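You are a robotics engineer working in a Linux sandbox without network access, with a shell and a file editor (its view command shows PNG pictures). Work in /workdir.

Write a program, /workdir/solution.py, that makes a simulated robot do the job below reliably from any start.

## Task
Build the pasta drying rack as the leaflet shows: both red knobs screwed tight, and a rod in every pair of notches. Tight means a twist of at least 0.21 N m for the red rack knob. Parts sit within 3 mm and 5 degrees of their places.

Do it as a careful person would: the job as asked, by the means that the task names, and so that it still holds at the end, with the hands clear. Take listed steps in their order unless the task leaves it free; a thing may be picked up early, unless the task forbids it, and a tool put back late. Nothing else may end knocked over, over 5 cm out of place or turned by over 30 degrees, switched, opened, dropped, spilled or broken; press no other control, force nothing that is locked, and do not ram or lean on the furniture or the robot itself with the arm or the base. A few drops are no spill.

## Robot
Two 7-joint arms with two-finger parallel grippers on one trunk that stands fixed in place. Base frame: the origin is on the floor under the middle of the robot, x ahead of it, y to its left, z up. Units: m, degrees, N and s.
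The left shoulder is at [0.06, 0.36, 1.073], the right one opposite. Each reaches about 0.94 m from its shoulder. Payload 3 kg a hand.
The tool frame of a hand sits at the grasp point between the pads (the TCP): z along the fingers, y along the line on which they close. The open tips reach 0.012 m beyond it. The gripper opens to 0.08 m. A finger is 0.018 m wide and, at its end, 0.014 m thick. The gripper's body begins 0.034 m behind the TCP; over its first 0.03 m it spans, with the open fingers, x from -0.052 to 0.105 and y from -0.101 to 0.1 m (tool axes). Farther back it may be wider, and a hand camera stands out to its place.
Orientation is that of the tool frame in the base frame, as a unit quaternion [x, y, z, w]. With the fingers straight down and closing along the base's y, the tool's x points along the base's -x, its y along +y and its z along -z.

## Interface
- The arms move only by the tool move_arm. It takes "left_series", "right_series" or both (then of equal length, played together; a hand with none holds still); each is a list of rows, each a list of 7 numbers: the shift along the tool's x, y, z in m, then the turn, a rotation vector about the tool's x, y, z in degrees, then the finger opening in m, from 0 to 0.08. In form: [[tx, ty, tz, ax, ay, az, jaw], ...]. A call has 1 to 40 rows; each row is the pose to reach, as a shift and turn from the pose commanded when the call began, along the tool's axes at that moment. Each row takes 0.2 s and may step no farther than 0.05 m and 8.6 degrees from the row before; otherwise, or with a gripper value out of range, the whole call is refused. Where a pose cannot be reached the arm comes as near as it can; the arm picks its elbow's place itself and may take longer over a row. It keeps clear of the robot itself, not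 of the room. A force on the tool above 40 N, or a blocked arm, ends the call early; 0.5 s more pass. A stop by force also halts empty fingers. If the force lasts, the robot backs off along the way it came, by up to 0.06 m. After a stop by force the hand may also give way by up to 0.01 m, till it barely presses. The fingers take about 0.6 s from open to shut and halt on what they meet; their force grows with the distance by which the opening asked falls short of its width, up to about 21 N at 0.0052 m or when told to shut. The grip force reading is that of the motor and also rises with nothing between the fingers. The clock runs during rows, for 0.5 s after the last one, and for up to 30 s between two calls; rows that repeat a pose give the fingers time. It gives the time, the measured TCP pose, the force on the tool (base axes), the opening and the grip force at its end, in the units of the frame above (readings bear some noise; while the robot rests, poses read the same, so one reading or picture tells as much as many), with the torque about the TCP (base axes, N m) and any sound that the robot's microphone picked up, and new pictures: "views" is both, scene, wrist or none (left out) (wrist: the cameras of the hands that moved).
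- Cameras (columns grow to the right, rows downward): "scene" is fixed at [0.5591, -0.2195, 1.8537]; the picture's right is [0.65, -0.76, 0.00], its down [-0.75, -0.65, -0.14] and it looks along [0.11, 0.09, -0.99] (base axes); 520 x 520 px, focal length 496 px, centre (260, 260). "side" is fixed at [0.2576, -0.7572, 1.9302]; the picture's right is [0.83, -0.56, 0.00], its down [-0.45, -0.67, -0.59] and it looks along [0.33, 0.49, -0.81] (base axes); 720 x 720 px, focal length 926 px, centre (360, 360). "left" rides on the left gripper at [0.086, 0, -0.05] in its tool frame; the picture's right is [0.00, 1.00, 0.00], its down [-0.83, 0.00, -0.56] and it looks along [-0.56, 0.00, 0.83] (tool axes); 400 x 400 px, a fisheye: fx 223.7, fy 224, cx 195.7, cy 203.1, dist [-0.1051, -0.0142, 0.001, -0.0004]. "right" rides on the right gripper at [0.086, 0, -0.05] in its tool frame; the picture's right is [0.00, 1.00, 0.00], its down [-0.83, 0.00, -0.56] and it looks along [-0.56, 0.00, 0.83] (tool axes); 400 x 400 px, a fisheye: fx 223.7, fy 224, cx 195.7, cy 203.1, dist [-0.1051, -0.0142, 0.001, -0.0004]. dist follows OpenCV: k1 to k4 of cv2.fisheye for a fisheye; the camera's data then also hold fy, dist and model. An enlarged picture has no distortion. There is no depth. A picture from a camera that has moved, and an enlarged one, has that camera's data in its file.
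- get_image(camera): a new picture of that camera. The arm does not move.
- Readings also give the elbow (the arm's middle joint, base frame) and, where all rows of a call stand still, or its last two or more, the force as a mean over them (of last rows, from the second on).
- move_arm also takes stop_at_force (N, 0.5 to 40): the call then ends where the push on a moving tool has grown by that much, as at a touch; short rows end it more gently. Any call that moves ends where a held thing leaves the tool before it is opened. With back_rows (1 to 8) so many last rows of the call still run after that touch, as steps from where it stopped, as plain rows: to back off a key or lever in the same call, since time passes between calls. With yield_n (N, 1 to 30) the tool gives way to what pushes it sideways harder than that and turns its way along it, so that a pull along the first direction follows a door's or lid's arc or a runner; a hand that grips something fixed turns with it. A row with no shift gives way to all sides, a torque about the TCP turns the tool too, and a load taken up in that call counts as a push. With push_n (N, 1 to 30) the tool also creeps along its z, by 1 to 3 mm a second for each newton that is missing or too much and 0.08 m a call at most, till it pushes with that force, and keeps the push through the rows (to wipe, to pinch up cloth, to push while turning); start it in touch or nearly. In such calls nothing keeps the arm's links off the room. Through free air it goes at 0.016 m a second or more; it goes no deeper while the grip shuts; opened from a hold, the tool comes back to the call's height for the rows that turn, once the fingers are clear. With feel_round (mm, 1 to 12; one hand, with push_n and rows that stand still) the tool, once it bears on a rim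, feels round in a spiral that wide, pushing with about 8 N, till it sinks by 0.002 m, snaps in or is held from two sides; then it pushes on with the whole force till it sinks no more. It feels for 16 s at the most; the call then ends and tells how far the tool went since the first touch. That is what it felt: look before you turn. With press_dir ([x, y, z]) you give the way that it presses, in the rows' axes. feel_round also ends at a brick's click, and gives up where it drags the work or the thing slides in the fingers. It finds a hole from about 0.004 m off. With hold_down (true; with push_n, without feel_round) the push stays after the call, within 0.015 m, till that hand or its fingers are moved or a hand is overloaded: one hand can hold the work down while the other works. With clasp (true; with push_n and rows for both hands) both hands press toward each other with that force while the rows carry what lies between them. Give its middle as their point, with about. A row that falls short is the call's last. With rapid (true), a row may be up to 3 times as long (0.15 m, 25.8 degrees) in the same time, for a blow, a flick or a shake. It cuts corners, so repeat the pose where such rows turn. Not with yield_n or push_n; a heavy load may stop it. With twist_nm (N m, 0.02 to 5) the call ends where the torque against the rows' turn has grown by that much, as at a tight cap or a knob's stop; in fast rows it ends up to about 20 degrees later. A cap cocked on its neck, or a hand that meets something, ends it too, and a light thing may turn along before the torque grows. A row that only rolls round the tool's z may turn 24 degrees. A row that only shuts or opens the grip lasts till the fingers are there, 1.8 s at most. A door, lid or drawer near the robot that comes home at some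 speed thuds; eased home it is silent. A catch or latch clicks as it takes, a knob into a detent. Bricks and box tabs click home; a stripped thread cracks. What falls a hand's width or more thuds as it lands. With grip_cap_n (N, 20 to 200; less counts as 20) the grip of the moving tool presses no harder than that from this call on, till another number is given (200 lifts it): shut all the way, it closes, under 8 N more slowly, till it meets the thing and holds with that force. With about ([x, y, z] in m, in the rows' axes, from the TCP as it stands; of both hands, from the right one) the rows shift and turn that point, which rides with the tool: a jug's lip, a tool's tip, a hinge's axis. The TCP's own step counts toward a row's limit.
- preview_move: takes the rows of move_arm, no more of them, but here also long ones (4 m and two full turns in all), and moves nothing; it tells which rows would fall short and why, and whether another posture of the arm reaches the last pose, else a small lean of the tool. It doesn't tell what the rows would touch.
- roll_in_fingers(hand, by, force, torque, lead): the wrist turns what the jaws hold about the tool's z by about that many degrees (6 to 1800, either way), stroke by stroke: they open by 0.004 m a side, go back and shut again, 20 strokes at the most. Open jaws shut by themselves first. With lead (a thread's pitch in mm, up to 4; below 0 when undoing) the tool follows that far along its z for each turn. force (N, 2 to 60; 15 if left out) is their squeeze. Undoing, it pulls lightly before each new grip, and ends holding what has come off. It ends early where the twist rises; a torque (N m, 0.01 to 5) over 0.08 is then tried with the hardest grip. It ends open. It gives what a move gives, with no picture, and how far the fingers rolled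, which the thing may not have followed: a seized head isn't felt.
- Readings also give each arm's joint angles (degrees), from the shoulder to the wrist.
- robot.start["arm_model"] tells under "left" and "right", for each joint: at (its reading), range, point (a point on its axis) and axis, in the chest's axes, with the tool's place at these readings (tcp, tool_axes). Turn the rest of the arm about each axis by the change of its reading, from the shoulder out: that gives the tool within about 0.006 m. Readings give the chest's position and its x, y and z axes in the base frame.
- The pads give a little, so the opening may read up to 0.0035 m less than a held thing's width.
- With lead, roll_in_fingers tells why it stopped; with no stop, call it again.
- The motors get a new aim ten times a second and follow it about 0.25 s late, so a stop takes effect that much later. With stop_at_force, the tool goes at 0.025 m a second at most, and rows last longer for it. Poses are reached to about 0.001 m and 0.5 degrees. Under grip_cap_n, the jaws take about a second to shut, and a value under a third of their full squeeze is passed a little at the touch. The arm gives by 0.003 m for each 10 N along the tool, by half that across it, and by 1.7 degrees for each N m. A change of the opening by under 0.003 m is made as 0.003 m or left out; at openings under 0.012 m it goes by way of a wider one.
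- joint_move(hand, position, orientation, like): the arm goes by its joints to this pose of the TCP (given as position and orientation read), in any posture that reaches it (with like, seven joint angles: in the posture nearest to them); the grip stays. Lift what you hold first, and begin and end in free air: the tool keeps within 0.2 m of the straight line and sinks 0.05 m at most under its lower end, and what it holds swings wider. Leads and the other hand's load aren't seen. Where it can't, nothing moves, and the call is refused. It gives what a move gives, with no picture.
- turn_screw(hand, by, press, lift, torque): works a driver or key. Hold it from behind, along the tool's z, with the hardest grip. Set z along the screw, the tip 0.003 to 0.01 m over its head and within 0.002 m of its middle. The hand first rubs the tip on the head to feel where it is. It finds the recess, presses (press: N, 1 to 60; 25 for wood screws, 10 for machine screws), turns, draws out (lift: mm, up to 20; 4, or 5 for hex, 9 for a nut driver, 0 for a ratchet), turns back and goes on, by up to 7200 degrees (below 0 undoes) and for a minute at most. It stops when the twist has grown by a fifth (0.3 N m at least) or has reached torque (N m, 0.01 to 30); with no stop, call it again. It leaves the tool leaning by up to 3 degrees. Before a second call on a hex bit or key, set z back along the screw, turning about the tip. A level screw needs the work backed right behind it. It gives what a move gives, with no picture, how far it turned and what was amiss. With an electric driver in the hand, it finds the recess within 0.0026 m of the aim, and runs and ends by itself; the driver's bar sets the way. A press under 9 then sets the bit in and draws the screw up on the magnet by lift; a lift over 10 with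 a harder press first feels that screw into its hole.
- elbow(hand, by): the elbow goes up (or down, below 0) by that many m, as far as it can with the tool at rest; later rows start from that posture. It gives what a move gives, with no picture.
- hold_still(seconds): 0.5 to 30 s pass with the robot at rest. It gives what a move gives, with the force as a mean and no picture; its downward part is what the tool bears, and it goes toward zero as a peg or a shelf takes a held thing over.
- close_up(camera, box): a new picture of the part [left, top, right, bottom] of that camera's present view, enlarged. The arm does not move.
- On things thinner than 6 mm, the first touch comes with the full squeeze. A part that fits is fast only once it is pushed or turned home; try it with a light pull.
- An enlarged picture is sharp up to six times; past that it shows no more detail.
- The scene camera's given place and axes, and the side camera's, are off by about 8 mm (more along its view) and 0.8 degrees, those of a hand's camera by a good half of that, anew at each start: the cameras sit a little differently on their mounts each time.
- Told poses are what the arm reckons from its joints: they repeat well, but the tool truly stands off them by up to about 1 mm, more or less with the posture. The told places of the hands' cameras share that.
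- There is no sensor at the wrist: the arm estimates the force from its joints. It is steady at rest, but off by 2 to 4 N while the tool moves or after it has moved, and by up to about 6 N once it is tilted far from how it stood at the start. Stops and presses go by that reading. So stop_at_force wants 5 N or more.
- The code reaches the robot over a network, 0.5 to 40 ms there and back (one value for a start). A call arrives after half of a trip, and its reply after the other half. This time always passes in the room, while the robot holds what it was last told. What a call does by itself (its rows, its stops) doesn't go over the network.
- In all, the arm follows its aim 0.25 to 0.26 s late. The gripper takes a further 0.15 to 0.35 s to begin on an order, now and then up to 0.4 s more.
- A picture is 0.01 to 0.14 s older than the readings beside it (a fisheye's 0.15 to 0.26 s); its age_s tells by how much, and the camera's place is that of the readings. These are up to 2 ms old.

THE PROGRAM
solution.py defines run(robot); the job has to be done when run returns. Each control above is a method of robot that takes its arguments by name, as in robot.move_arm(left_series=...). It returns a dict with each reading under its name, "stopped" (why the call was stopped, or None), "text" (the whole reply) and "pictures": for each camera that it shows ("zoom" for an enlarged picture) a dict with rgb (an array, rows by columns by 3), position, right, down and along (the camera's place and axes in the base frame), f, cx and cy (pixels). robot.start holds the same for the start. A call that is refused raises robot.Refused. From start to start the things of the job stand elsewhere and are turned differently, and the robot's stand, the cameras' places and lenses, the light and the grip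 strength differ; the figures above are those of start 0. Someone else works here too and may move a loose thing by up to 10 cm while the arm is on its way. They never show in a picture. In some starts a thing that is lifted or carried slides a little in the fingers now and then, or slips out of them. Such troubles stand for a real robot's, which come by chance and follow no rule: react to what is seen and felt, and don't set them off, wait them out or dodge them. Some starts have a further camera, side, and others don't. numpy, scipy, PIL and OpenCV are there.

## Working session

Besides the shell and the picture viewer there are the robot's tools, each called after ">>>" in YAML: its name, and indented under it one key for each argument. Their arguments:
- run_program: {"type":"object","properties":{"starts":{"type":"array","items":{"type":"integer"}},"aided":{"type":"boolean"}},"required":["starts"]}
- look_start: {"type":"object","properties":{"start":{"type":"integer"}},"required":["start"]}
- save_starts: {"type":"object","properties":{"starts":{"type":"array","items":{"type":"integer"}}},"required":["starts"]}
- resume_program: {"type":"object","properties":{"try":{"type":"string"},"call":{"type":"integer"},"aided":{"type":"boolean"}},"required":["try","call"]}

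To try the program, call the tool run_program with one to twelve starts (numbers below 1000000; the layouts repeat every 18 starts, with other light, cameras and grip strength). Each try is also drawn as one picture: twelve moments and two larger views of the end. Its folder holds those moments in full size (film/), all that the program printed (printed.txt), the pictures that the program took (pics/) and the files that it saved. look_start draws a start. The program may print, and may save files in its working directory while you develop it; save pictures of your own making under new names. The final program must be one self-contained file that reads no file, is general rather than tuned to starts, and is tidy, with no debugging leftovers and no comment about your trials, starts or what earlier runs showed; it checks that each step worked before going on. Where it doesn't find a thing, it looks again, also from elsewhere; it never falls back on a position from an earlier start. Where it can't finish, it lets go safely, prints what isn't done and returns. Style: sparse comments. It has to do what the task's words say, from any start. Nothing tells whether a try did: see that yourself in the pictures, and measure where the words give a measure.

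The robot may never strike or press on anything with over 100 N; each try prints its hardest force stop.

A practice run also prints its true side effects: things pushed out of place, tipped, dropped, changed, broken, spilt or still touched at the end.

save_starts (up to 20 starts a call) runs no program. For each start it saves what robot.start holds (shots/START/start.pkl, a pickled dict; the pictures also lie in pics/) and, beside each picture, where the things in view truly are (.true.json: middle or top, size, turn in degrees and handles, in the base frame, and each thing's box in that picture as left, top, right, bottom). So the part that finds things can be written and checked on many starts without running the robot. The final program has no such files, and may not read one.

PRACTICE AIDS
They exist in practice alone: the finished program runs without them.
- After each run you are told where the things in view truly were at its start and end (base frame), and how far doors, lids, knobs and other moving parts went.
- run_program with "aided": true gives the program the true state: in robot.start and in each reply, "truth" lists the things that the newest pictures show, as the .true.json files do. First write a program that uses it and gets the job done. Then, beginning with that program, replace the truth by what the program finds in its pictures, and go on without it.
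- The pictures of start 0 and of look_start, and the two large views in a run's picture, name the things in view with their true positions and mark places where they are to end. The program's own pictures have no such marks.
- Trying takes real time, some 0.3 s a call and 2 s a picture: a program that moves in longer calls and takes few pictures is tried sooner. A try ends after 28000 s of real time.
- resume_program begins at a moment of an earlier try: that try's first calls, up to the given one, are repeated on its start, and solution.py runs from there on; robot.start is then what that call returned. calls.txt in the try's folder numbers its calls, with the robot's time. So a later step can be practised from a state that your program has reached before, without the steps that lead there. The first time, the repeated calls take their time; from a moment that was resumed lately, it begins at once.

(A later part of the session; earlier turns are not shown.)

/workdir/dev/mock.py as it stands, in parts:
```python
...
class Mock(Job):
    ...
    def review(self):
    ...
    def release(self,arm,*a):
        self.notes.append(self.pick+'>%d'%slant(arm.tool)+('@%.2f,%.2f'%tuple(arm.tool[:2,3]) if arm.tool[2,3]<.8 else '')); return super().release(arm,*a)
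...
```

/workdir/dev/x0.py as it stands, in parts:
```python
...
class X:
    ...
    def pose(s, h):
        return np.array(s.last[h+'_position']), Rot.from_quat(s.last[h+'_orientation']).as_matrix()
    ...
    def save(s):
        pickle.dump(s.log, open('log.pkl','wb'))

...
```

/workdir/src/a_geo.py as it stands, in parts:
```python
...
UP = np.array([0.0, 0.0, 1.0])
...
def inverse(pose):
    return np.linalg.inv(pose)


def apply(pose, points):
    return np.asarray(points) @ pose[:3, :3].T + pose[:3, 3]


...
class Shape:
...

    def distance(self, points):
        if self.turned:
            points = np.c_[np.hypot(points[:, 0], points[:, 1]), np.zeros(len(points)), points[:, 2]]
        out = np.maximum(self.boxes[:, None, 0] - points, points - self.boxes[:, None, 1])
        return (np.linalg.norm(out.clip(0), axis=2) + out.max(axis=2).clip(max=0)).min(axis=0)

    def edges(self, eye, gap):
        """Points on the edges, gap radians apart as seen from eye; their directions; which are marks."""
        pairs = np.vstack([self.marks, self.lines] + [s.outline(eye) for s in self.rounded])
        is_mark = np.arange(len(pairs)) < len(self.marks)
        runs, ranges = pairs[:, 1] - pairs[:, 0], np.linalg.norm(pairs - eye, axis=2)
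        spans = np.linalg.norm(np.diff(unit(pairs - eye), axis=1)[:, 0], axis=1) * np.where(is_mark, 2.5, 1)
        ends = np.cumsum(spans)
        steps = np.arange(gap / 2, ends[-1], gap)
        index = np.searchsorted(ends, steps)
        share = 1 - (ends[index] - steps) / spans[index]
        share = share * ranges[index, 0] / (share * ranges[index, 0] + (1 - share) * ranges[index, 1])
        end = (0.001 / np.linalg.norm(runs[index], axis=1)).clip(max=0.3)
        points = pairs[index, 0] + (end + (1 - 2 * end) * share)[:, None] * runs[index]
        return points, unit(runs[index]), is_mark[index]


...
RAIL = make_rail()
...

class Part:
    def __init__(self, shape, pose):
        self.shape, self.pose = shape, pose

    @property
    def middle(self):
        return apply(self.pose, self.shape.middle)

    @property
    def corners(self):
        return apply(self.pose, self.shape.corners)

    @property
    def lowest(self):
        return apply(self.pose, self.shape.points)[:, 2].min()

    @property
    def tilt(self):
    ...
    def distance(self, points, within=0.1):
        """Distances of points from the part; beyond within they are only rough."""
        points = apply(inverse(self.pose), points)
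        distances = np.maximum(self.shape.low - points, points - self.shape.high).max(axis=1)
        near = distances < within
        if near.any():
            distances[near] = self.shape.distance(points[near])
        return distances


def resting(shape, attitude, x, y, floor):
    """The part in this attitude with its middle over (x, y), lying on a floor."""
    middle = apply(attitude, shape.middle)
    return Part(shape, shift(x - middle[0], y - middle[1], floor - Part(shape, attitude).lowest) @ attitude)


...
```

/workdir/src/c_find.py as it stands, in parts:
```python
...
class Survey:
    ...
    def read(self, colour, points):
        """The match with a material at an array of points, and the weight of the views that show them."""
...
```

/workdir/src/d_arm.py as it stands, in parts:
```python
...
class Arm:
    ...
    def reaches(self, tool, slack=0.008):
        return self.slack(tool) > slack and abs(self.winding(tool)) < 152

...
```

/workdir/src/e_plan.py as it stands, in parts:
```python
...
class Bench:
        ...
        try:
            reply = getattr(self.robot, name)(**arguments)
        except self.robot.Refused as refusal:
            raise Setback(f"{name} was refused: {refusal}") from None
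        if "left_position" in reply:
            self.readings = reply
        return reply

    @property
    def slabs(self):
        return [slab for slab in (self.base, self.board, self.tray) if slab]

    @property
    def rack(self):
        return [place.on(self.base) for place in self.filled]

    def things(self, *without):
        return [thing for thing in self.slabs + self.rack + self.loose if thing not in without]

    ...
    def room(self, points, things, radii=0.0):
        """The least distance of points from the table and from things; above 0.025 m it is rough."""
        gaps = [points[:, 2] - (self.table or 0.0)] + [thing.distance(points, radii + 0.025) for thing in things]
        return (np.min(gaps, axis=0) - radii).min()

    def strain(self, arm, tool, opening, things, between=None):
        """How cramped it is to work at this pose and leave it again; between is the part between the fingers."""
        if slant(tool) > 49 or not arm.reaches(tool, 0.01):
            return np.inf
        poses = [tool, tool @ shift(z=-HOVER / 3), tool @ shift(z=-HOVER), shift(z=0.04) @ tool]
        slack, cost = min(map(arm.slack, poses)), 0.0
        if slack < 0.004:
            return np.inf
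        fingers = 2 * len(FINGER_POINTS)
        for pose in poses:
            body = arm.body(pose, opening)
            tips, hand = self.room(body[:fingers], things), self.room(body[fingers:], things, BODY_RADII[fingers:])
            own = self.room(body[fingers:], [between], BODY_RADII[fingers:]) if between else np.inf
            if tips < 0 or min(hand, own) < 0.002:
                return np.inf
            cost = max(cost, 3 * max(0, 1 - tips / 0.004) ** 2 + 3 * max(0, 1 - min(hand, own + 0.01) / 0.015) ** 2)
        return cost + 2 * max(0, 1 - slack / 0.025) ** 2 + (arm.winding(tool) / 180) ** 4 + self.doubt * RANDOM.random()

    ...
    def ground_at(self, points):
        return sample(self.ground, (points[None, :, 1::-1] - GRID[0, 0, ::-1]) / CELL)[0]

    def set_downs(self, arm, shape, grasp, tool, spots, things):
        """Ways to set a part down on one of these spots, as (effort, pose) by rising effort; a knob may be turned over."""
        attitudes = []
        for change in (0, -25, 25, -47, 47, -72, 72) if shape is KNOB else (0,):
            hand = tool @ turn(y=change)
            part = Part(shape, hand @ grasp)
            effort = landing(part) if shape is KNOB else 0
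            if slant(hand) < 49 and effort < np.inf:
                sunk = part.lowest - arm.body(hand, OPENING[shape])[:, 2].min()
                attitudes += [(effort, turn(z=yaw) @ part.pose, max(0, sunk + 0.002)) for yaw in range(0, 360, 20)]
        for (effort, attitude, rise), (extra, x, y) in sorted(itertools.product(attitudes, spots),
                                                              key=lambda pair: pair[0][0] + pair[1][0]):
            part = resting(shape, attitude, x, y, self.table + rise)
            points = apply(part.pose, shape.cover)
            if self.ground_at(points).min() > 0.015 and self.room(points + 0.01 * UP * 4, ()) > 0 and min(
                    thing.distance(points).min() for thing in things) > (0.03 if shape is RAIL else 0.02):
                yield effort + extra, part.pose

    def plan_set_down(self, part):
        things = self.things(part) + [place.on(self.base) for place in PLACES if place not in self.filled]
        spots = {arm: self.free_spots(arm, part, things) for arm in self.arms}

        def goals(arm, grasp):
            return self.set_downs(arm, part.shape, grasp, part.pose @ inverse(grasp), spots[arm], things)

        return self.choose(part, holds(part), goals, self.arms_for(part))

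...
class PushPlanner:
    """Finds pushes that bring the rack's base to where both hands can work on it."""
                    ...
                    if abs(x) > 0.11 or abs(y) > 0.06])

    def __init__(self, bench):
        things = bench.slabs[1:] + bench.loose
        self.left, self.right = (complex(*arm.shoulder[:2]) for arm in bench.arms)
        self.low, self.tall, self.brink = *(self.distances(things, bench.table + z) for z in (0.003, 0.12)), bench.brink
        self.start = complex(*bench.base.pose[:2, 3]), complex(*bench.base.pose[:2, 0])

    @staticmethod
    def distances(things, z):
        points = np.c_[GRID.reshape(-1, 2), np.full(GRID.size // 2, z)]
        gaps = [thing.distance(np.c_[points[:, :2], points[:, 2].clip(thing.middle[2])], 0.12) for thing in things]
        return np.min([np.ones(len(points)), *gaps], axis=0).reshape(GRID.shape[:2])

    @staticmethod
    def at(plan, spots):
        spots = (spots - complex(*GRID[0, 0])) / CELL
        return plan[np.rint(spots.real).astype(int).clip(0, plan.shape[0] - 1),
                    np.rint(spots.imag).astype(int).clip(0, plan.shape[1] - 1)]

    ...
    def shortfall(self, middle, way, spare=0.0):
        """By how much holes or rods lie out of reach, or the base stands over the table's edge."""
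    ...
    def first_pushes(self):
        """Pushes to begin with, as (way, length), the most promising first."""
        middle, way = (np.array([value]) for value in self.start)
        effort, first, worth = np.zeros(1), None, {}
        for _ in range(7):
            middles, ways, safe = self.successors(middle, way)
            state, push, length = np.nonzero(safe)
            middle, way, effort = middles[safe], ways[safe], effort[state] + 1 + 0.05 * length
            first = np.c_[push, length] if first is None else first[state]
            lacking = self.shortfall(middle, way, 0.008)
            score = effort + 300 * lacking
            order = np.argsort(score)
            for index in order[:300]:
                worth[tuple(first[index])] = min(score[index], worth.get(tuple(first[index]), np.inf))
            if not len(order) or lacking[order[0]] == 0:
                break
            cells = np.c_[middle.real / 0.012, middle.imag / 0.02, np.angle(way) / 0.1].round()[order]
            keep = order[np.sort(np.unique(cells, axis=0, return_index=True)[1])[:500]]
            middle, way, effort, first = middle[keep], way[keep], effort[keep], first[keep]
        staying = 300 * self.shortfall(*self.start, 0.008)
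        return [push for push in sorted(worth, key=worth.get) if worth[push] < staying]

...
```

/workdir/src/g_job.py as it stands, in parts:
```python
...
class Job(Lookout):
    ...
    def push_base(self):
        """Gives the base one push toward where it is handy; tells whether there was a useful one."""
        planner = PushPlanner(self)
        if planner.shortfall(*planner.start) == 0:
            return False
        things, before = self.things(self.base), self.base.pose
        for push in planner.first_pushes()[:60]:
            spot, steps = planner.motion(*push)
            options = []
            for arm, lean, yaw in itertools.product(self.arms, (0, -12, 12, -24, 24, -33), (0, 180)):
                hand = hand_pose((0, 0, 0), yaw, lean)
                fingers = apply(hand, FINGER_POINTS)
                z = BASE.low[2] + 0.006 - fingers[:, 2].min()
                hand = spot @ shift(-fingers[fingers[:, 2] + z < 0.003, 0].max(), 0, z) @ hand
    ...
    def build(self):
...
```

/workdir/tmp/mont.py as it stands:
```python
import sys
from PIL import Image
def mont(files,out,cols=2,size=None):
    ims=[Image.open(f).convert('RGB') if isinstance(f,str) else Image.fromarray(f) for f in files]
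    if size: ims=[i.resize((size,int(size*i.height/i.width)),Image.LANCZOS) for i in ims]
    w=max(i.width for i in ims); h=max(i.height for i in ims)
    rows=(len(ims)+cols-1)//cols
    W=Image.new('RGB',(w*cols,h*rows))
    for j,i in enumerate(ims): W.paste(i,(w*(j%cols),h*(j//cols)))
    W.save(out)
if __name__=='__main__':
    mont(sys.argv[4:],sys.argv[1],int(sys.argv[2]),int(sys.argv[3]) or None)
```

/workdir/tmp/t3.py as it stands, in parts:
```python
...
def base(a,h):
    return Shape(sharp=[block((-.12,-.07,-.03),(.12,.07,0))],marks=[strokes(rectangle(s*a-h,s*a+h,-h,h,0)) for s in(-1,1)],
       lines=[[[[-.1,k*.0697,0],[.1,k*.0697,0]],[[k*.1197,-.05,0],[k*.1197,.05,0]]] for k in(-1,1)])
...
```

```bash
cd /workdir; cat dev/lib.py; echo ------; cat dev/mock.py; echo -----; cat tmp/m1.py; ls; ls dev tmp | head -80
```

```text
import pickle, json, glob, sys, time, os
sys.path.insert(0,'/workdir/tmp')
from mont import mont
for f in sorted(glob.glob('/workdir/src/[a-z]_*.py')): exec(compile(open(f).read(), f, 'exec'))
np.set_printoptions(suppress=True, linewidth=200, precision=4)
def views_of(path):
    out=[]
    for e in pickle.load(open(path,'rb')):
        if 'pic' not in e: continue
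        v=View(e['pic'],e['tool'],e['mount'],[Part(FINGER,p) for p in e['screens']]); v.tag=e['tag']; v.mount=e['mount']; v.entry=e; out.append(v)
    return out
def truth_of(start):
    T={}
    j=json.load(open(f'/workdir/shots/{start}/pics/000_scene.true.json'))
    for t in (j if isinstance(j,list) else j['things']): T.setdefault(t['name'],[]).append(t)
    return T
def overlay(view, parts, scale=2, screens=None, colours=None):
    im=cv2.resize(view.rgb,None,fx=scale,fy=scale,interpolation=cv2.INTER_CUBIC)
    for k,p in enumerate(parts):
        pts,w,m=p.shape.edges(apply(inverse(p.pose),view.eye),3/view.f)
        pts=apply(p.pose,pts); ok=view.shows(pts,parts if screens is None else [p,*screens])
        c=(colours or [(0,255,0),(0,255,255),(255,0,255),(60,60,255)]); c=c[k%len(c)]
        for u in (view.project(pts[ok])+.5)*scale-.5:
            x,y=np.rint(u).astype(int)
            if 0<=x<im.shape[1] and 0<=y<im.shape[0]: im[y,x]=c
    return im
SH={s.name:s for s in (BASE,BOARD,TRAY,RAIL,UPRIGHT,KNOB,ROD)}
def sheet(path,out='/workdir/tmp/a.png',sel=None,cols=4,size=500,draw=True):
    V=views_of(path)
    if sel is not None: V=[V[i] for i in sel]
    ims=[]
    for v in V:
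        im=overlay(v,[Part(SH[n],p) for n,p in v.entry.get('parts',[])] if draw else [],size/v.rgb.shape[1])
        cv2.putText(im,str(v.tag),(4,16),0,.55,(255,255,255),1); ims.append(im)
    mont(ims,out,cols,size)
------
exec(open('/workdir/dev/lib.py').read())
import types, traceback
def true_parts(T):
    P=[]
    for n,ts in T.items():
      for t in ts:
        c=np.array(t['centre'])
        if 'upright' in n: P.append(Part(UPRIGHT,flat(*c,t['yaw'])@shift(z=-.0795)))
        if 'rail' in n: P.append(Part(RAIL,flat(*c,t['yaw']+90)@turn(x=t['tilt'])@shift(z=-.009)))
        if 'knob' in n: P.append(Part(KNOB,flat(*c,t['yaw'])@turn(x=t['tilt'])@shift(z=-.011)))
        if 'drying rod' in n: P.append(Part(ROD,flat(*c,t['yaw'])@turn(x=t['tilt'])))
    return P
def fit(part,views,spread,frame=None,screens=()): return Part(part.shape,part.pose.copy()),1.0
Arm.look=lambda self,*a,**k: types.SimpleNamespace(eye=(self.tool@self.mount)[:3,3])
class R:
    class Refused(Exception): pass
class Mock(Job):
    def __init__(self,s):
        r=R(); r.start=pickle.load(open(f'/workdir/shots/{s}/start.pkl','rb')); self.s=s
        super().__init__(r); self.readings=dict(r.start); self.rows=0; self.notes=[]; self.first=True; self.worst=1
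    def call(self,name,**a):
        for arm in self.arms:
            rows=a.get(arm.side+'_series')
            if rows:
                T=arm.tool; self.rows+=len(rows)+2.5
                for r in rows: self.worst=min(self.worst,arm.slack(T@twist(np.array(r[:6]))))
                P=T@twist(np.array(rows[-1][:6]))
                self.readings[arm.side+'_position']=P[:3,3]; self.readings[arm.side+'_orientation']=Rotation.from_matrix(P[:3,:3]).as_quat()
                self.readings[arm.side+'_finger_gap']=rows[-1][6] or self.width
        return dict(stopped=None,text='')
    def review(self):
        self.sweep()
        if not self.first: return
        self.first=False
        T=truth_of(self.s); self.table=.74; self.loose=true_parts(T); b=T['pasta rack base'][0]
        self.base=Part(BASE,flat(*b['centre'],b['yaw'])@shift(z=.015))
        U=sorted([p.middle for p in self.loose if p.shape is UPRIGHT],key=lambda m:m[0])
        self.board=Part(BOARD,flat(*U[0][:2],.756,heading(U[1]-U[0]))@shift(-.015,.06))
        rods=[p for p in self.loose if p.shape is ROD]
        self.tray=Part(TRAY,flat(*np.mean([r.middle for r in rods],axis=0)[:2],.744,heading(rods[0].pose[:3,2])))
        left=self.tray.middle[1]+1.08
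        self.brink=np.float32(np.minimum(GRID[...,0]-.552,min(left,.74)-GRID[...,1])); self.ground=np.float32(np.minimum(self.brink,np.minimum(.98-GRID[...,0],GRID[...,1]+.3)))
        for p in self.loose:
            if p.shape in (RAIL,KNOB): self.view_of(p,.18 if p.shape is KNOB else .27)
    def examine(self,part):
        self.view_of(part,.18 if part.shape is KNOB else .27)
        x,y,_=part.middle
        if part.shape is KNOB:
            A=turn() if part.tilt<40 else turn(x=180) if part.tilt>150 else turn(z=heading(part.pose[:3,2]))@turn(y=90)
            part.pose=resting(KNOB,A,x,y,.74).pose
        elif getattr(self,'tipping',0): part.pose=resting(RAIL,turn(z=heading(part.pose[:3,0])),x,y,.74).pose
    def tip(self,r):
        self.tipping=1; ok=super().tip(r); self.tipping=0
        if ok: self.notes.append('tip')
        return ok
    def take(self,arm,part,hold):
        self.width=np.mean(WIDTHS[part.shape]); super().take(arm,part,hold); self.pick='%s%s%d'%(part.shape.name[:3],arm.side[0].upper(),slant(hold))
    def release(self,arm,*a):
        self.notes.append(self.pick+'>%d'%slant(arm.tool)+('@%.2f,%.2f'%tuple(arm.tool[:2,3]) if arm.tool[2,3]<.8 else '')); return super().release(arm,*a)
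    def screw(self,arm,place,axis):
        arm.grip(.038); arm.move(shift(z=.05)@arm.tool); self.tight.add(place); self.notes.append(self.pick)
    def inspect_rack(self): self.rack_view(self.left); self.view_of(Part(BASE, self.base.pose @ shift(z=0.1)), 0.36, (0, -17), self.left)
    def push_base(self):
        ok=super().push_base()
        if ok: self.notes.append('push(%.3f,%.3f,%d)'%(*self.base.middle[:2],heading(self.base.pose[:3,0])))
        return ok
for s in eval(sys.argv[1]):
    t=time.time(); m=Mock(s)
    try: m.build(); m.park()
    except Exception: traceback.print_exc()
    P=PushPlanner(m)
    print(s,m.undone() or 'OK','cpu %d sim %d short %.3f slack %.3f'%(time.time()-t,m.rows*.2,P.shortfall(*P.start),m.worst),' '.join(m.notes),flush=True)
-----
import sys; sys.argv=['x','[]']
exec(open('/workdir/dev/mock.py').read())
m=Mock(5); m.review()
up=min([p for p in m.loose if p.shape is UPRIGHT],key=lambda p:p.middle[0]); th=m.things(up)
for e,h in holds(up):
    s=m.strain(m.left,h,.036,th,up)
    if s<np.inf:
        b=m.left.body(h,.036); d=np.min([t.distance(b,1) for t in th+[up]],axis=0)-BODY_RADII; i=200+d[200:].argmin()
        print(round(e,2),round(s,2),'yaw %d slant %d'%(m.left.coordinates(h)[6],slant(h)),'slack %.3f'%m.left.slack(h),'tips %.4f hand %.4f'%(m.room(b[:200],th),d[200:].min()),apply(inverse(h),b[i]))
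r=[p for p in m.loose if p.shape is RAIL and p.tilt>40][0]; print(m.set_aside(r)); r=m.loose[-1]; print(r.pose, r.lowest)
import cProfile,pstats
m=Mock(5); cProfile.run('m.build()','/tmp/prof'); pstats.Stats('/tmp/prof').sort_stats('cumtime').print_stats(22)
__pycache__
dev
pics
runs
shots
solution.py
src
start0
tmp
dev:
bench0.py
e1.py
e10.py
e11.py
e12.py
e2.py
e3.py
e4.py
e5.py
e6.py
e7.py
e8.py
e9.py
lib.py
mk.sh
mock.py
x0.py

tmp:
a.png
all.txt
b.png
c.png
m1.py
mont.py
scenes0.png
scenes1.png
sheet.py
src_v0
src_v1
state.pkl
t1.py
t10.py
t11.py
t2.py
t3.py
t4.py
t5.py
t6.py
t7.py
t8.py
t9.py
```

View /workdir/start0/pics/000_side.png

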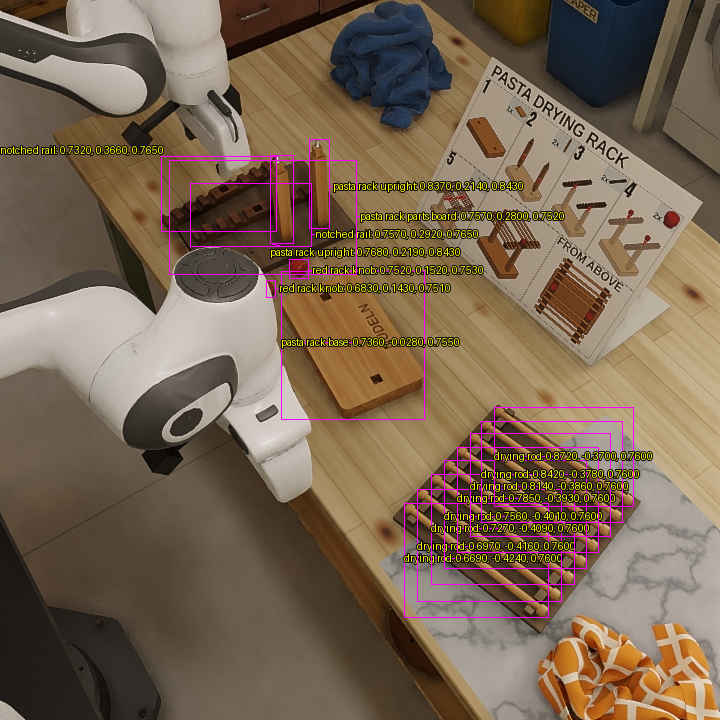

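```bash
cd /workdir; cat dev/mk.sh; sed -n 1,60p dev/bench0.py | head -80; cat runs/017_start5/calls.txt | head -20; ls runs/017_start5 | head; python tmp/m1.py 2>&1 | head -60
```

```text
#!/bin/sh
cd /workdir; cat src/a_geo.py src/b_see.py src/d_arm.py dev/bench0.py dev/$1.py > solution.py; python3 -m py_compile solution.py
import pickle, os
np.set_printoptions(suppress=True, linewidth=200, precision=4)
MM=np.array([1e3,1e3,1e3,1,1,1])
class Bench0:
    def __init__(self, robot):
        self.robot, self.readings, self.log, self.n = robot, robot.start, [], 0
        if robot.start['clock']>0.5:
            old=pickle.load(open('/workdir/tmp/state.pkl','rb'))
            now=robot.start; robot.start=old['start']; self.readings=old['start']
            self.left, self.right = Arm(self, "left"), Arm(self, "right")
            self.readings=robot.hold_still(seconds=.5); self.state=old['state']
            for a in (self.left,self.right):
                a.mount=self.state.get('mount'+a.side,a.mount); a.opening=min(.08,a.gap) if a.reading('grasp_force')<10 else 0
        else:
            self.left, self.right = Arm(self, "left"), Arm(self, "right"); self.state={}
    def call(self, name, **a):
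        reply = getattr(self.robot, name)(**a); self.n+=1
        if "left_position" in reply: self.readings = reply
        self.reply = reply
        if name not in ('close_up','preview_move','get_image') and self.verbose and (name!='hold_still' or self.verbose>1):
            h = a.get('hand') or ('right' if 'right_series' in a else 'left')
            print(self.n, name, h[0], {k:v for k,v in a.items() if 'series' not in k} or '', 't',reply['clock'], reply[h+'_position'], 'F', reply[h+'_contact_force'], 'T', reply[h+'_torque'], 'gap', reply[h+'_finger_gap'], reply[h+'_grasp_force'])
            for l in reply['text'].split('\n'):
                if l and not l.startswith(('left_','right_','chest','clock','left joints','right joints','stops so','truth')): print('   >>', l[:260])
        return reply
    verbose = True
    def truth(self, name, camera='scene'):
        return [t for t in self.call('get_image',camera=camera).get('truth',[]) if name in t['name']]
    def show(self, *names, camera='scene'):
        for t in self.truth('',camera):
            if any(n in t['name'] for n in names): print('   TRUE', t['name'], t['centre'], t['yaw'], t['tilt'])
    def keep(self, tag, v, *parts):
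        self.log.append(dict(tag=tag, pic=dict(rgb=v.rgb,f=v.f,cx=v.centre[0]+.5,cy=v.centre[1]+.5), tool=v.tool, mount=inverse(v.tool)@v.camera, screens=[s.pose for s in v.screens], parts=[(p.shape.name,p.pose) for p in parts])); return v
    def calibrate(self, arm, base):
        B=base.pose[:3,3]; az=arm.bearing(B); vs=[]; vb,self.verbose=self.verbose,False
        for yaw,lean in [(-180,-36),(-90,0),(0,10)]:
            p=arm.vantage(B,.36,az+arm.sign*yaw,lean); p[2,3]=max(p[2,3],1.0)
            while not arm.reaches(p,.015): p=shift(*-.01*unit(B-arm.shoulder)*[1,1,0])@p
            arm.move(p); arm.rest(); vs.append(arm.look(base.corners))
        arm.mount,pose,w=solve_mount(base,vs,arm.mount); self.verbose=vb
        self.state['mount'+arm.side]=arm.mount
        return Part(BASE,pose)
def true_parts(things):
    P={}
    for t in things:
        c=np.array(t['centre']); n=t['name']
        if 'base' in n: P.setdefault('base',[]).append(Part(BASE,flat(*c,t['yaw'])@shift(z=.015)))
        if 'upright' in n: P.setdefault('upright',[]).append(Part(UPRIGHT,flat(*c,t['yaw'])@shift(z=-.0795)))
        if 'rail' in n: P.setdefault('rail',[]).append(Part(RAIL,flat(*c,t['yaw']+90)@turn(x=t['tilt'])@shift(z=-.009)))
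        if 'knob' in n: P.setdefault('knob',[]).append(Part(KNOB,flat(*c,t['yaw'])@turn(x=t['tilt'])@shift(z=-.011)))
        if 'drying rod' in n: P.setdefault('rod',[]).append(Part(ROD,flat(*c,t['yaw'])@turn(x=t['tilt'])))
    return P
def run(robot):
    first=robot.start
    b = Bench0(robot)
    try: main(b, robot)
    except Setback as e: print('SETBACK', e)
    finally:
        pickle.dump(b.log, open('log.pkl','wb'))
        pickle.dump(dict(start=robot.start,state=b.state), open('state.pkl','wb'))
1 1.4 s move_arm
2 2.1 s move_arm
3 4.1 s move_arm
4 10.8 s move_arm
5 11.8 s hold_still
6 11.9 s close_up
7 15.6 s move_arm
8 16.6 s hold_still
9 16.7 s close_up
10 19.8 s move_arm
11 20.8 s hold_still
12 20.9 s close_up
13 23.4 s move_arm
14 24.6 s move_arm
15 25.6 s hold_still
16 25.6 s close_up
17 27.4 s move_arm
18 29.1 s move_arm
19 30.2 s move_arm
20 33.3 s move_arm
calls.txt
film
film.png
log.pkl
pics
printed.txt
solution.py
state.pkl
0.0 2.07 yaw -99 slant 20 slack 0.067 tips 0.0190 hand 0.0026 [-0.012   0.0673 -0.034 ]
0.5 1.57 yaw -99 slant 30 slack 0.060 tips 0.0190 hand 0.0042 [-0.012   0.0673 -0.034 ]
1.25 0.03 yaw -98 slant 45 slack 0.046 tips 0.0198 hand 0.0138 [-0.02  -0.004 -0.034]
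0.0 0.07 yaw -9 slant 20 slack 0.143 tips 0.0464 hand 0.0027 [-0.012 -0.004 -0.034]
0.5 0.01 yaw -9 slant 30 slack 0.169 tips 0.0452 hand 0.0042 [-0.012 -0.004 -0.034]
1.25 0.0 yaw -9 slant 45 slack 0.198 tips 0.0501 hand 0.0138 [-0.02  -0.004 -0.034]
0.0 2.33 yaw 81 slant 20 slack 0.081 tips 0.0190 hand 0.0026 [-0.012  -0.0673 -0.034 ]
0.5 1.87 yaw 81 slant 30 slack 0.080 tips 0.0190 hand 0.0040 [-0.012  -0.0673 -0.034 ]
1.25 0.3 yaw 81 slant 45 slack 0.077 tips 0.0198 hand 0.0137 [-0.02   -0.0673 -0.034 ]
True
[[ 0.8572  0.     -0.515   0.7246]
 [-0.515  -0.     -0.8572  0.5877]
 [-0.      1.      0.      0.7518]
 [ 0.      0.      0.      1.    ]] 0.7389999999997555
Wed Dec 30 02:33:39 2026    /tmp/prof

         36536869 function calls (36534411 primitive calls) in 58.646 seconds

   Ordered by: cumulative time
   List reduced from 289 to 22 due to restriction <22>

   ncalls  tottime  percall  cumtime  percall filename:lineno(function)
        1    0.000    0.000   58.646   58.646 {built-in method builtins.exec}
        1    0.000    0.000   58.646   58.646 <string>:1(<module>)
        1    0.000    0.000   58.646   58.646 /workdir/src/g_job.py:436(build)
       22    0.001    0.000   58.070    2.640 /workdir/src/g_job.py:382(advance)
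   820650    8.994    0.000   46.446    0.000 /workdir/src/a_geo.py:262(distance)
       18    0.080    0.004   41.195    2.289 /workdir/src/e_plan.py:98(choose)
        4    0.000    0.000   35.653    8.913 /workdir/src/g_job.py:300(set_aside)
        4    0.001    0.000   34.758    8.689 /workdir/src/e_plan.py:169(plan_set_down)
     9835    0.229    0.000   32.769    0.003 /workdir/src/e_plan.py:80(strain)
    57425    0.830    0.000   31.549    0.001 /workdir/src/e_plan.py:75(room)
  2369428   20.394    0.000   20.394    0.000 {method 'reduce' of 'numpy.ufunc' objects}
   860344    0.380    0.000   17.951    0.000 {method 'max' of 'numpy.ndarray' objects}
49430/47024    0.081    0.000   12.127    0.000 {built-in method builtins.min}
       14    0.000    0.000   10.473    0.748 /workdir/src/g_job.py:275(mount)
     8698    0.119    0.000   10.301    0.001 /workdir/src/e_plan.py:151(set_downs)
   844533    0.593    0.000    9.520    0.000 /workdir/src/a_geo.py:43(inverse)
   269979    0.197    0.000    9.101    0.000 /workdir/src/e_plan.py:165(<genexpr>)
       16    0.012    0.001    9.034    0.565 <string>:63(push_base)
       16    0.000    0.000    9.023    0.564 /workdir/src/g_job.py:336(push_base)
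       16    0.001    0.000    9.019    0.564 /workdir/src/e_plan.py:247(__init__)
       48    0.001    0.000    9.018    0.188 /workdir/src/e_plan.py:250(<genexpr>)
```

```bash
cd /workdir; cp -r src tmp/src_v2; python - <<'E'
import re
p='src/a_geo.py'; s=open(p).read()
old=s[s.index("    def distance(self, points):\n        if self.turned:"):s.index("    def edges(self, eye, gap):")]
new='''    def distance(self, columns):
        if self.turned:
            columns = np.array([np.hypot(columns[0], columns[1]), 0 * columns[1], columns[2]])
        out = np.maximum(self.boxes[:, 0, :, None] - columns, columns - self.boxes[:, 1, :, None])
        return (np.sqrt((np.maximum(out, 0) ** 2).sum(axis=1)) + np.minimum(out.max(axis=1), 0)).min(axis=0)

'''
s=s.replace(old,new)
old=s[s.index("        points = apply(inverse(self.pose), points)\n        distances"):s.index("def resting(")]
new='''        columns = self.pose[:3, :3].T @ points.T - (self.pose[:3, 3] @ self.pose[:3, :3])[:, None]
        distances = np.maximum(self.shape.low[:, None] - columns, columns - self.shape.high[:, None]).max(axis=0)
        near = distances < within
        if near.any():
            distances[near] = self.shape.distance(columns.compress(near, axis=1))
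        return distances


'''
s=s.replace(old,new)
open(p,'w').write(s)

p='src/e_plan.py'; s=open(p).read()
old=s[s.index("        gaps = [points[:, 2] - (self.table or 0.0)]"):s.index("    def strain(")]
new='''        low, high = points.min(axis=0) - np.max(radii) - 0.025, points.max(axis=0) + np.max(radii) + 0.025
        near = [thing for thing in things if (thing.low < high).all() and (thing.high > low).all()]
        gaps = [points[:, 2] - (self.table or 0.0)] + [thing.distance(points, radii + 0.025) for thing in near]
        return min(0.025, (np.min(gaps, axis=0) - radii).min())

'''
s=s.replace(old,new).replace('"""The least distance of points from the table and from things; above 0.025 m it is rough."""','"""The least distance of points from the table and from things, up to 0.025 m."""')
open(p,'w').write(s)

p='src/a_geo.py'; s=open(p).read()
old=s[s.index("class Part:"):s.index("    @property\n    def lowest")]
new='''class Part:
    def __init__(self, shape, pose):
        self.shape = shape
        self.put(pose)

    def put(self, pose):
        self.pose, self.middle, self.corners = pose, apply(pose, self.shape.middle), apply(pose, self.shape.corners)
        self.low, self.high = self.corners.min(axis=0), self.corners.max(axis=0)

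'''
s=s.replace(old,new)
open(p,'w').write(s)
E
grep -n "\.pose = " src/*.py dev/mock.py
```

```text
src/f_look.py:97:            thing.pose = shift(z=error) @ thing.pose
src/f_look.py:196:        part.pose = seen.pose
src/g_job.py:40:        part.pose = seen.pose
src/g_job.py:332:        rail.pose = resting(RAIL, rail.pose, *apply(pivot, (-height / 2, 0, 0))[:2], self.table).pose
```

```bash
cd /workdir; python - <<'E'
import re
for p in ('src/f_look.py','src/g_job.py','dev/mock.py'):
    s=open(p).read()
    s=re.sub(r'(thing|part|rail)\.pose ?= ?(.*)', r'\1.put(\2)', s)
    open(p,'w').write(s)
p='src/e_plan.py'; s=open(p).read()
old=s[s.index("            part = resting(shape, attitude, x, y, self.table + rise)"):s.index("    def plan_set_down")]
new='''            part = resting(shape, attitude, x, y, self.table + rise)
            if arm.reaches(part.pose @ inverse(grasp), 0.02):
                points = apply(part.pose, shape.cover)
                if self.ground_at(points).min() > 0.015 and self.room(points + 0.02 * UP, things) > 0.015 and min(
                        thing.distance(points).min() for thing in things) > (0.035 if shape is RAIL else 0.02):
                    yield effort + extra, part.pose

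'''
s=s.replace(old,new).replace(" and self.room(points + 0.02 * UP, things) > 0.015","")
open(p,'w').write(s)
p='src/g_job.py'; s=open(p).read()
s=s.replace('''        if planner.shortfall(*planner.start) == 0:
            return False
''','''        if planner.shortfall(*planner.start) == 0:
            return False
''')
open(p,'w').write(s)
p='src/e_plan.py'; s=open(p).read()
old=s[s.index("        things = bench.slabs[1:] + bench.loose"):s.index("    @staticmethod\n    def at(")]
new='''        self.left, self.right = (complex(*arm.shoulder[:2]) for arm in bench.arms)
        self.bench, self.brink, self.low, self.tall = bench, bench.brink, None, None
        self.start = complex(*bench.base.pose[:2, 3]), complex(*bench.base.pose[:2, 0])

    def distances(self, height):
        """For each cell, the distance of the nearest thing from a point at this height or above."""
        points = np.c_[GRID.reshape(-1, 2), np.full(GRID.size // 2, self.bench.table + height)]
        gaps = [thing.distance(np.c_[points[:, :2], points[:, 2].clip(thing.middle[2])], 0.12)
                for thing in self.bench.slabs[1:] + self.bench.loose]
        return np.min(gaps, axis=0).reshape(GRID.shape[:2])

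'''
s=s.replace(old,new)
s=s.replace('''        middle, way = (np.array([value]) for value in self.start)
''','''        self.low, self.tall = self.distances(0.003), self.distances(0.12)
        middle, way = (np.array([value]) for value in self.start)
''')
open(p,'w').write(s)
E
grep -n "\.put(" src/*.py dev/mock.py; time python dev/mock.py "[5,0]"
```

```text
src/a_geo.py:241:        self.put(pose)
src/f_look.py:97:            thing.put(shift(z=error) @ thing.pose)
src/f_look.py:196:        part.put(seen.pose)
src/g_job.py:40:        part.put(seen.pose)
src/g_job.py:332:        rail.put(resting(RAIL, rail.pose, *apply(pivot, (-height / 2, 0, 0))[:2], self.table).pose)
dev/mock.py:50:            part.put(resting(KNOB,A,x,y,.74).pose)
dev/mock.py:51:        elif getattr(self,'tipping',0): part.put(resting(RAIL,turn(z=heading(part.pose[:3,0])),x,y,.74).pose)
5 OK cpu 15 sim 422 short 0.000 slack 0.022 raiL8>8@0.72,0.58 knoL25>46@0.69,0.68 tip knoL0>0@0.62,0.55 knoL25>46@0.62,0.55 uprL20>20 uprL20>20 raiL8>8 raiL8>8 knoL0 knoL0 rodR7>37 rodR0>37 rodR0>30 rodR0>30 rodR0>7 rodR7>37 rodR7>37 rodR15>37
0 OK cpu 17 sim 436 short 0.000 slack 0.009 knoL25>46@0.68,0.53 knoL25>25@0.72,0.46 knoL25>46@0.68,0.58 knoL47>25@0.69,0.49 push(0.697,-0.005,76) uprL20>20 uprL20>20 raiL8>8 raiL8>8 knoL0 knoL0 rodR7>22 rodR0>37 rodR0>30 rodR0>30 rodR0>0 rodR7>37 rodR0>37 rodR7>37
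real	0m33.740s
user	0m33.938s
sys	0m0.245s
```

```bash
cd /workdir; (python dev/mock.py "[1,2,3,4,6,7,8,9]" > tmp/mk1.txt 2>&1 &  python dev/mock.py "[10,11,12,13,14,15,16,17]" > tmp/mk2.txt 2>&1; wait); cat tmp/mk1.txt tmp/mk2.txt | cut -c1-520
```

```text
Still running in the background as job /tmp/bash_jobs.1000/5458d8994c47 (pid 3407).
```

```bash
cd /workdir; cat tmp/mk1.txt tmp/mk2.txt | cut -c1-520; ps aux | grep mock | head
```

```text
1 OK cpu 12 sim 407 short 0.000 slack 0.015 knoL25>46@0.65,0.65 knoL47>25@0.74,0.63 knoL25>46@0.65,0.65 push(0.689,0.094,122) uprL20>20 uprL20>20 raiL8>8 raiL8>8 knoL0 knoL0 rodR7>37 rodR0>37 rodR0>30 rodR0>30 rodR0>0 rodR7>37 rodR7>37 rodR15>37
2 OK cpu 12 sim 437 short 0.000 slack 0.012 knoL25>46@0.68,0.58 knoL25>46@0.68,0.58 push(0.733,-0.019,-6) push(0.690,0.092,9) uprL20>20 uprL20>20 raiL8>8 raiL8>8 knoL0 knoL0 rodR7>15 rodR0>37 rodR0>30 rodR0>30 rodR0>15 rodR7>37 rodR7>37 rodR15>37
10 ['2 x upright not in place', '2 x rail not in place', '2 x knob not in place', '8 x rod not in place'] cpu 1682 sim 9340 short 0.146 slack 0.026 knoL25>46@0.68,0.53 knoL25>46@0.68,0.53 uprL20>20 uprL20>20 uprL20>20 uprL20>20 uprL20>19 uprL20>19 uprL19>19 uprL19>19 uprL19>19 uprL19>19 uprL19>19 uprL19>19 uprL19>19 uprL19>19 uprL19>19 uprL19>19 uprL19>19 uprL19>19 uprL19>19 uprL19>19 uprL19>19 uprL19>19 uprL19>19 uprL19>19 uprL19>19 uprL19>19 uprL19>19 uprL19>19 uprL19>19 uprL19>19 uprL19>19 uprL19>19 uprL19>19 up
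11 OK cpu 10 sim 391 short 0.000 slack 0.011 push(0.762,0.123,21) push(0.724,0.170,17) push(0.673,0.139,5) uprL20>20 uprL20>20 raiL8>8 raiL8>8 knoL0 knoL0 rodR7>22 rodR0>37 rodR0>30 rodR0>30 rodR0>0 rodR7>37 rodR7>37 rodR15>37
12 OK cpu 24 sim 439 short 0.000 slack 0.015 knoL25>46@0.65,0.65 knoL25>46@0.75,0.62 knoL25>46@0.65,0.65 knoL25>46@0.75,0.62 push(0.741,0.022,-114) uprL20>20 uprL20>20 raiL8>8 raiL8>8 knoL0 knoL0 rodR7>22 rodR0>37 rodR0>30 rodR0>30 rodR0>7 rodR7>37 rodR7>37 rodR15>37
agent     3541  0.0  0.0   4320  2648 ?        S    03:06   0:00 grep mock
```

```bash
cd /workdir; pkill -f dev/mock.py; cat >> dev/lib.py <<'E'
def topview(m,extra=(),S=700):
    im=np.full((int(.62*S),int(1.5*S),3),235,np.uint8)
    def px(P): P=np.atleast_2d(P); return np.int32(np.c_[(.85-P[:,1])*S,(1.08-P[:,0])*S])
    if m.ground is not None:
        g=px(GRID[m.ground>0]); ok=(g[:,0]>=0)&(g[:,0]<im.shape[1])&(g[:,1]>=0)&(g[:,1]<im.shape[0]); g=g[ok]
        mk=np.zeros(im.shape[:2],np.uint8); mk[g[:,1],g[:,0]]=1; im[cv2.dilate(mk,np.ones((2,2)))>0]=(225,215,170)
    col=dict(wood=(220,150,70),dark=(90,70,60),stained=(140,110,90),brown=(110,50,30),red=(230,20,20))
    for t in sorted(list(m.things()),key=lambda t:t.high[2]):
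        for s in t.shape.solids: cv2.fillConvexPoly(im,cv2.convexHull(px(apply(t.pose,s.points))),col[t.shape.colour])
    for t in extra: cv2.polylines(im,[cv2.convexHull(px(t.corners))],True,(0,0,255),1)
    for a in m.arms: cv2.circle(im,tuple(map(int,px(a.shoulder)[0])),int(.78*S),(0,150,0),1)
    return im
E
python - <<'E'
p='/workdir/dev/mock.py'; s=open(p).read()
s=s.replace("    def release(self,arm,*a):\n","    def release(self,arm,*a):\n        if len(self.notes)>32 or time.time()-self.t0>120: raise KeyboardInterrupt\n")
s=s.replace("self.worst=1\n","self.worst=1; self.t0=time.time()\n")
s=s.replace("except Exception: traceback.print_exc()","except KeyboardInterrupt: pass\n    except Exception: traceback.print_exc()")
open(p,'w').write(s)
E
cat > tmp/m2.py <<'E'
import sys; sys.argv=['x','[]']
exec(open('/workdir/dev/mock.py').read())
ims=[]
for s in range(18):
    m=Mock(s); m.review(); im=topview(m,S=330); P=PushPlanner(m); t=time.time(); f=P.first_pushes() if P.shortfall(*P.start) else []
    cv2.putText(im,'%d short %.3f n %d'%(s,P.shortfall(*P.start),len(f)),(4,16),0,.55,(0,0,0),1); ims.append(im)
W=np.vstack([np.hstack(ims[i:i+3]) for i in range(0,18,3)])
from PIL import Image; Image.fromarray(W).save('/workdir/tmp/a.png')
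E
timeout 300 python tmp/m2.py
```

```text
(no output)
```

View /workdir/tmp/a.png

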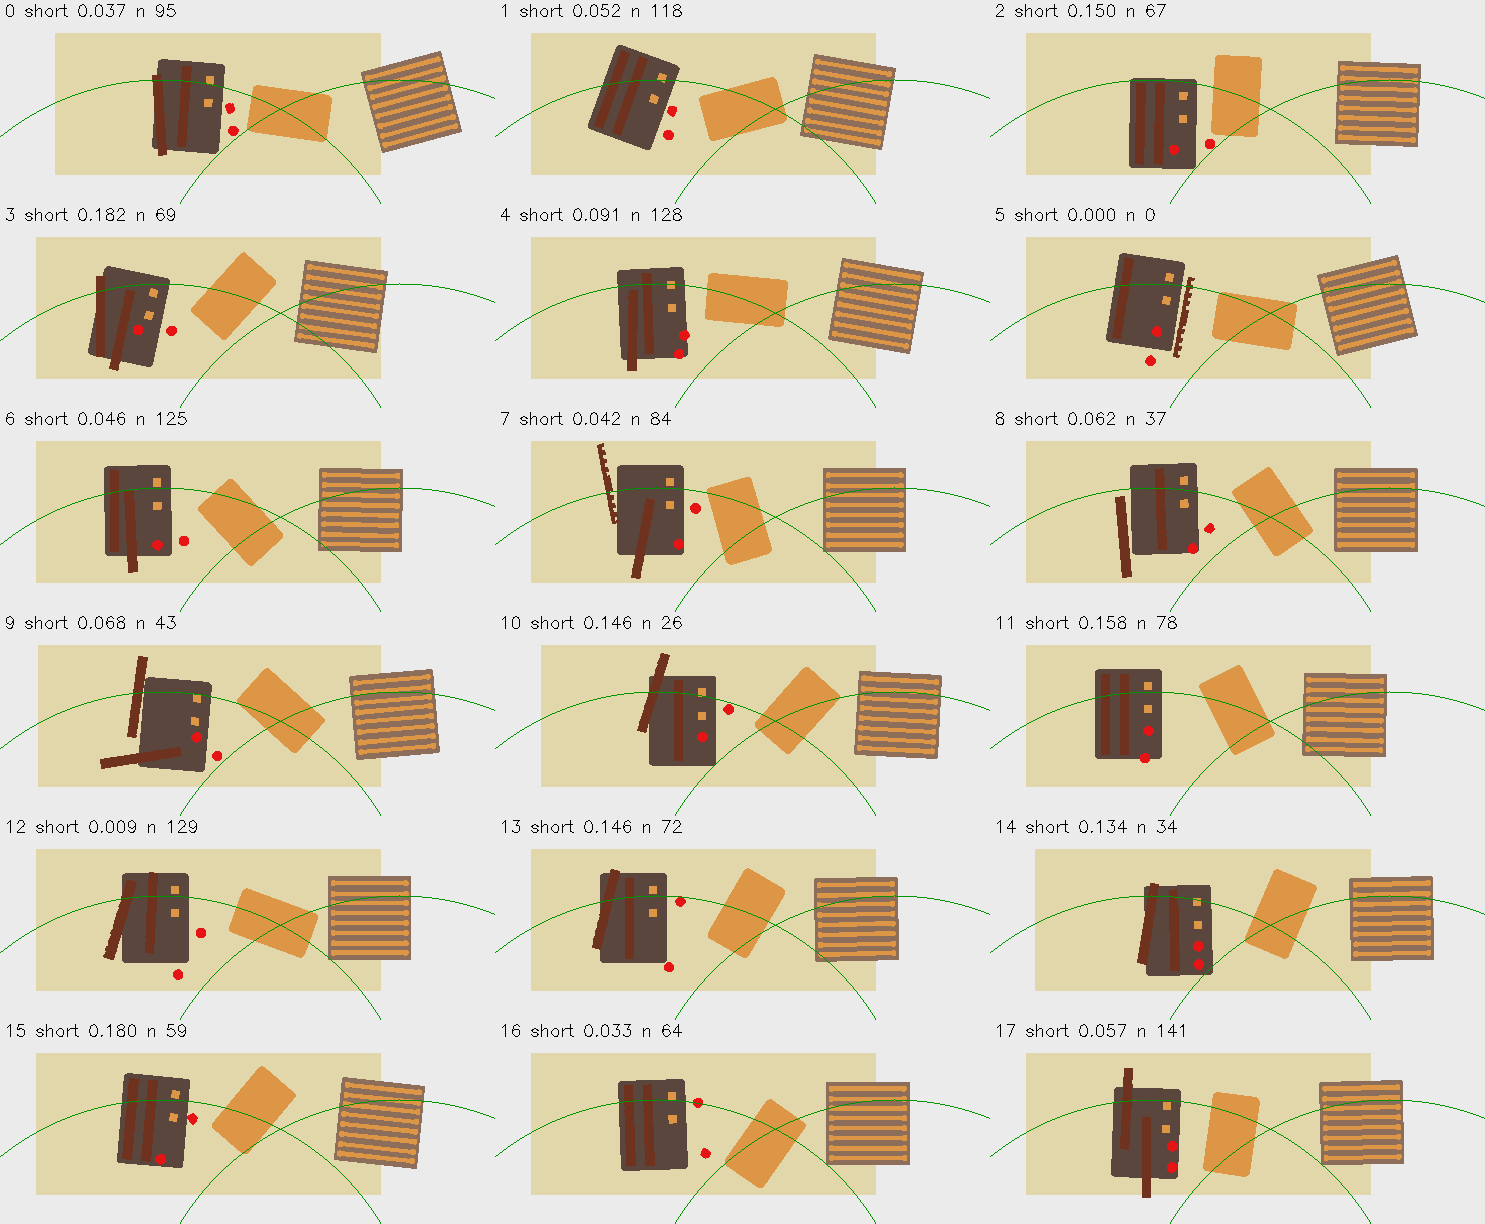

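```bash
cd /workdir; cat > tmp/m3.py <<'E'
import sys; S=eval(sys.argv[1]); sys.argv=['x','[]']
exec(open('/workdir/dev/mock.py').read())
class Stop(Exception): pass
class M(Mock):
    def mount(self,place): raise KeyboardInterrupt
ims=[]
for s in S:
    m=M(s); t=time.time(); hist=[]
    op=m.push_base
    def pb():
        hist.append(m.base); r=op(); return r
    m.push_base=pb
    try: m.build()
    except KeyboardInterrupt: pass
    P=PushPlanner(m); f=P.first_pushes()
    print(s,'cpu %d short %.3f'%(time.time()-t,P.shortfall(*P.start)),' '.join(n for n in m.notes if 'push' in n),len(f),[(complex(np.round(P.SPOTS[a],3)),int(a%3),int(b)) for a,b in f[:5]],flush=True)
    im=topview(m,hist,S=330); cv2.putText(im,'%d short %.3f'%(s,P.shortfall(*P.start)),(4,16),0,.55,(0,0,0),1); ims.append(im)
while len(ims)%3: ims.append(0*ims[0])
W=np.vstack([np.hstack(ims[i:i+3]) for i in range(0,len(ims),3)])
from PIL import Image; Image.fromarray(W).save('/workdir/tmp/a.png')
E
timeout 500 python tmp/m3.py "[3,10,13,14,15,9]"
```

```text
3 cpu 91 short 0.182  69 [(0.07j, 0, 6), ((-0.025+0.07j), 0, 7), ((-0.025+0.07j), 0, 6), ((-0.05+0.07j), 0, 6), ((-0.05+0.07j), 0, 5)]
10 cpu 8 short 0.146  26 [((-0-0.07j), 2, 1), ((-0-0.07j), 1, 2), ((-0-0.07j), 0, 1), ((0.05-0.07j), 0, 4), ((0.05-0.07j), 0, 1)]
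13 cpu 87 short 0.146  76 [((-0.05+0.07j), 0, 5), ((-0.025+0.07j), 0, 6), ((-0.05+0.07j), 0, 6), ((-0.025+0.07j), 0, 7), ((-0.05-0.07j), 2, 5)]
14 cpu 10 short 0.000 push(0.749,-0.080,174) push(0.688,0.056,-165) 0 []
15 cpu 1 short 0.000 push(0.720,-0.019,178) push(0.682,0.062,-169) 0 []
9 cpu 9 short 0.000 push(0.689,0.074,13) 0 []
```

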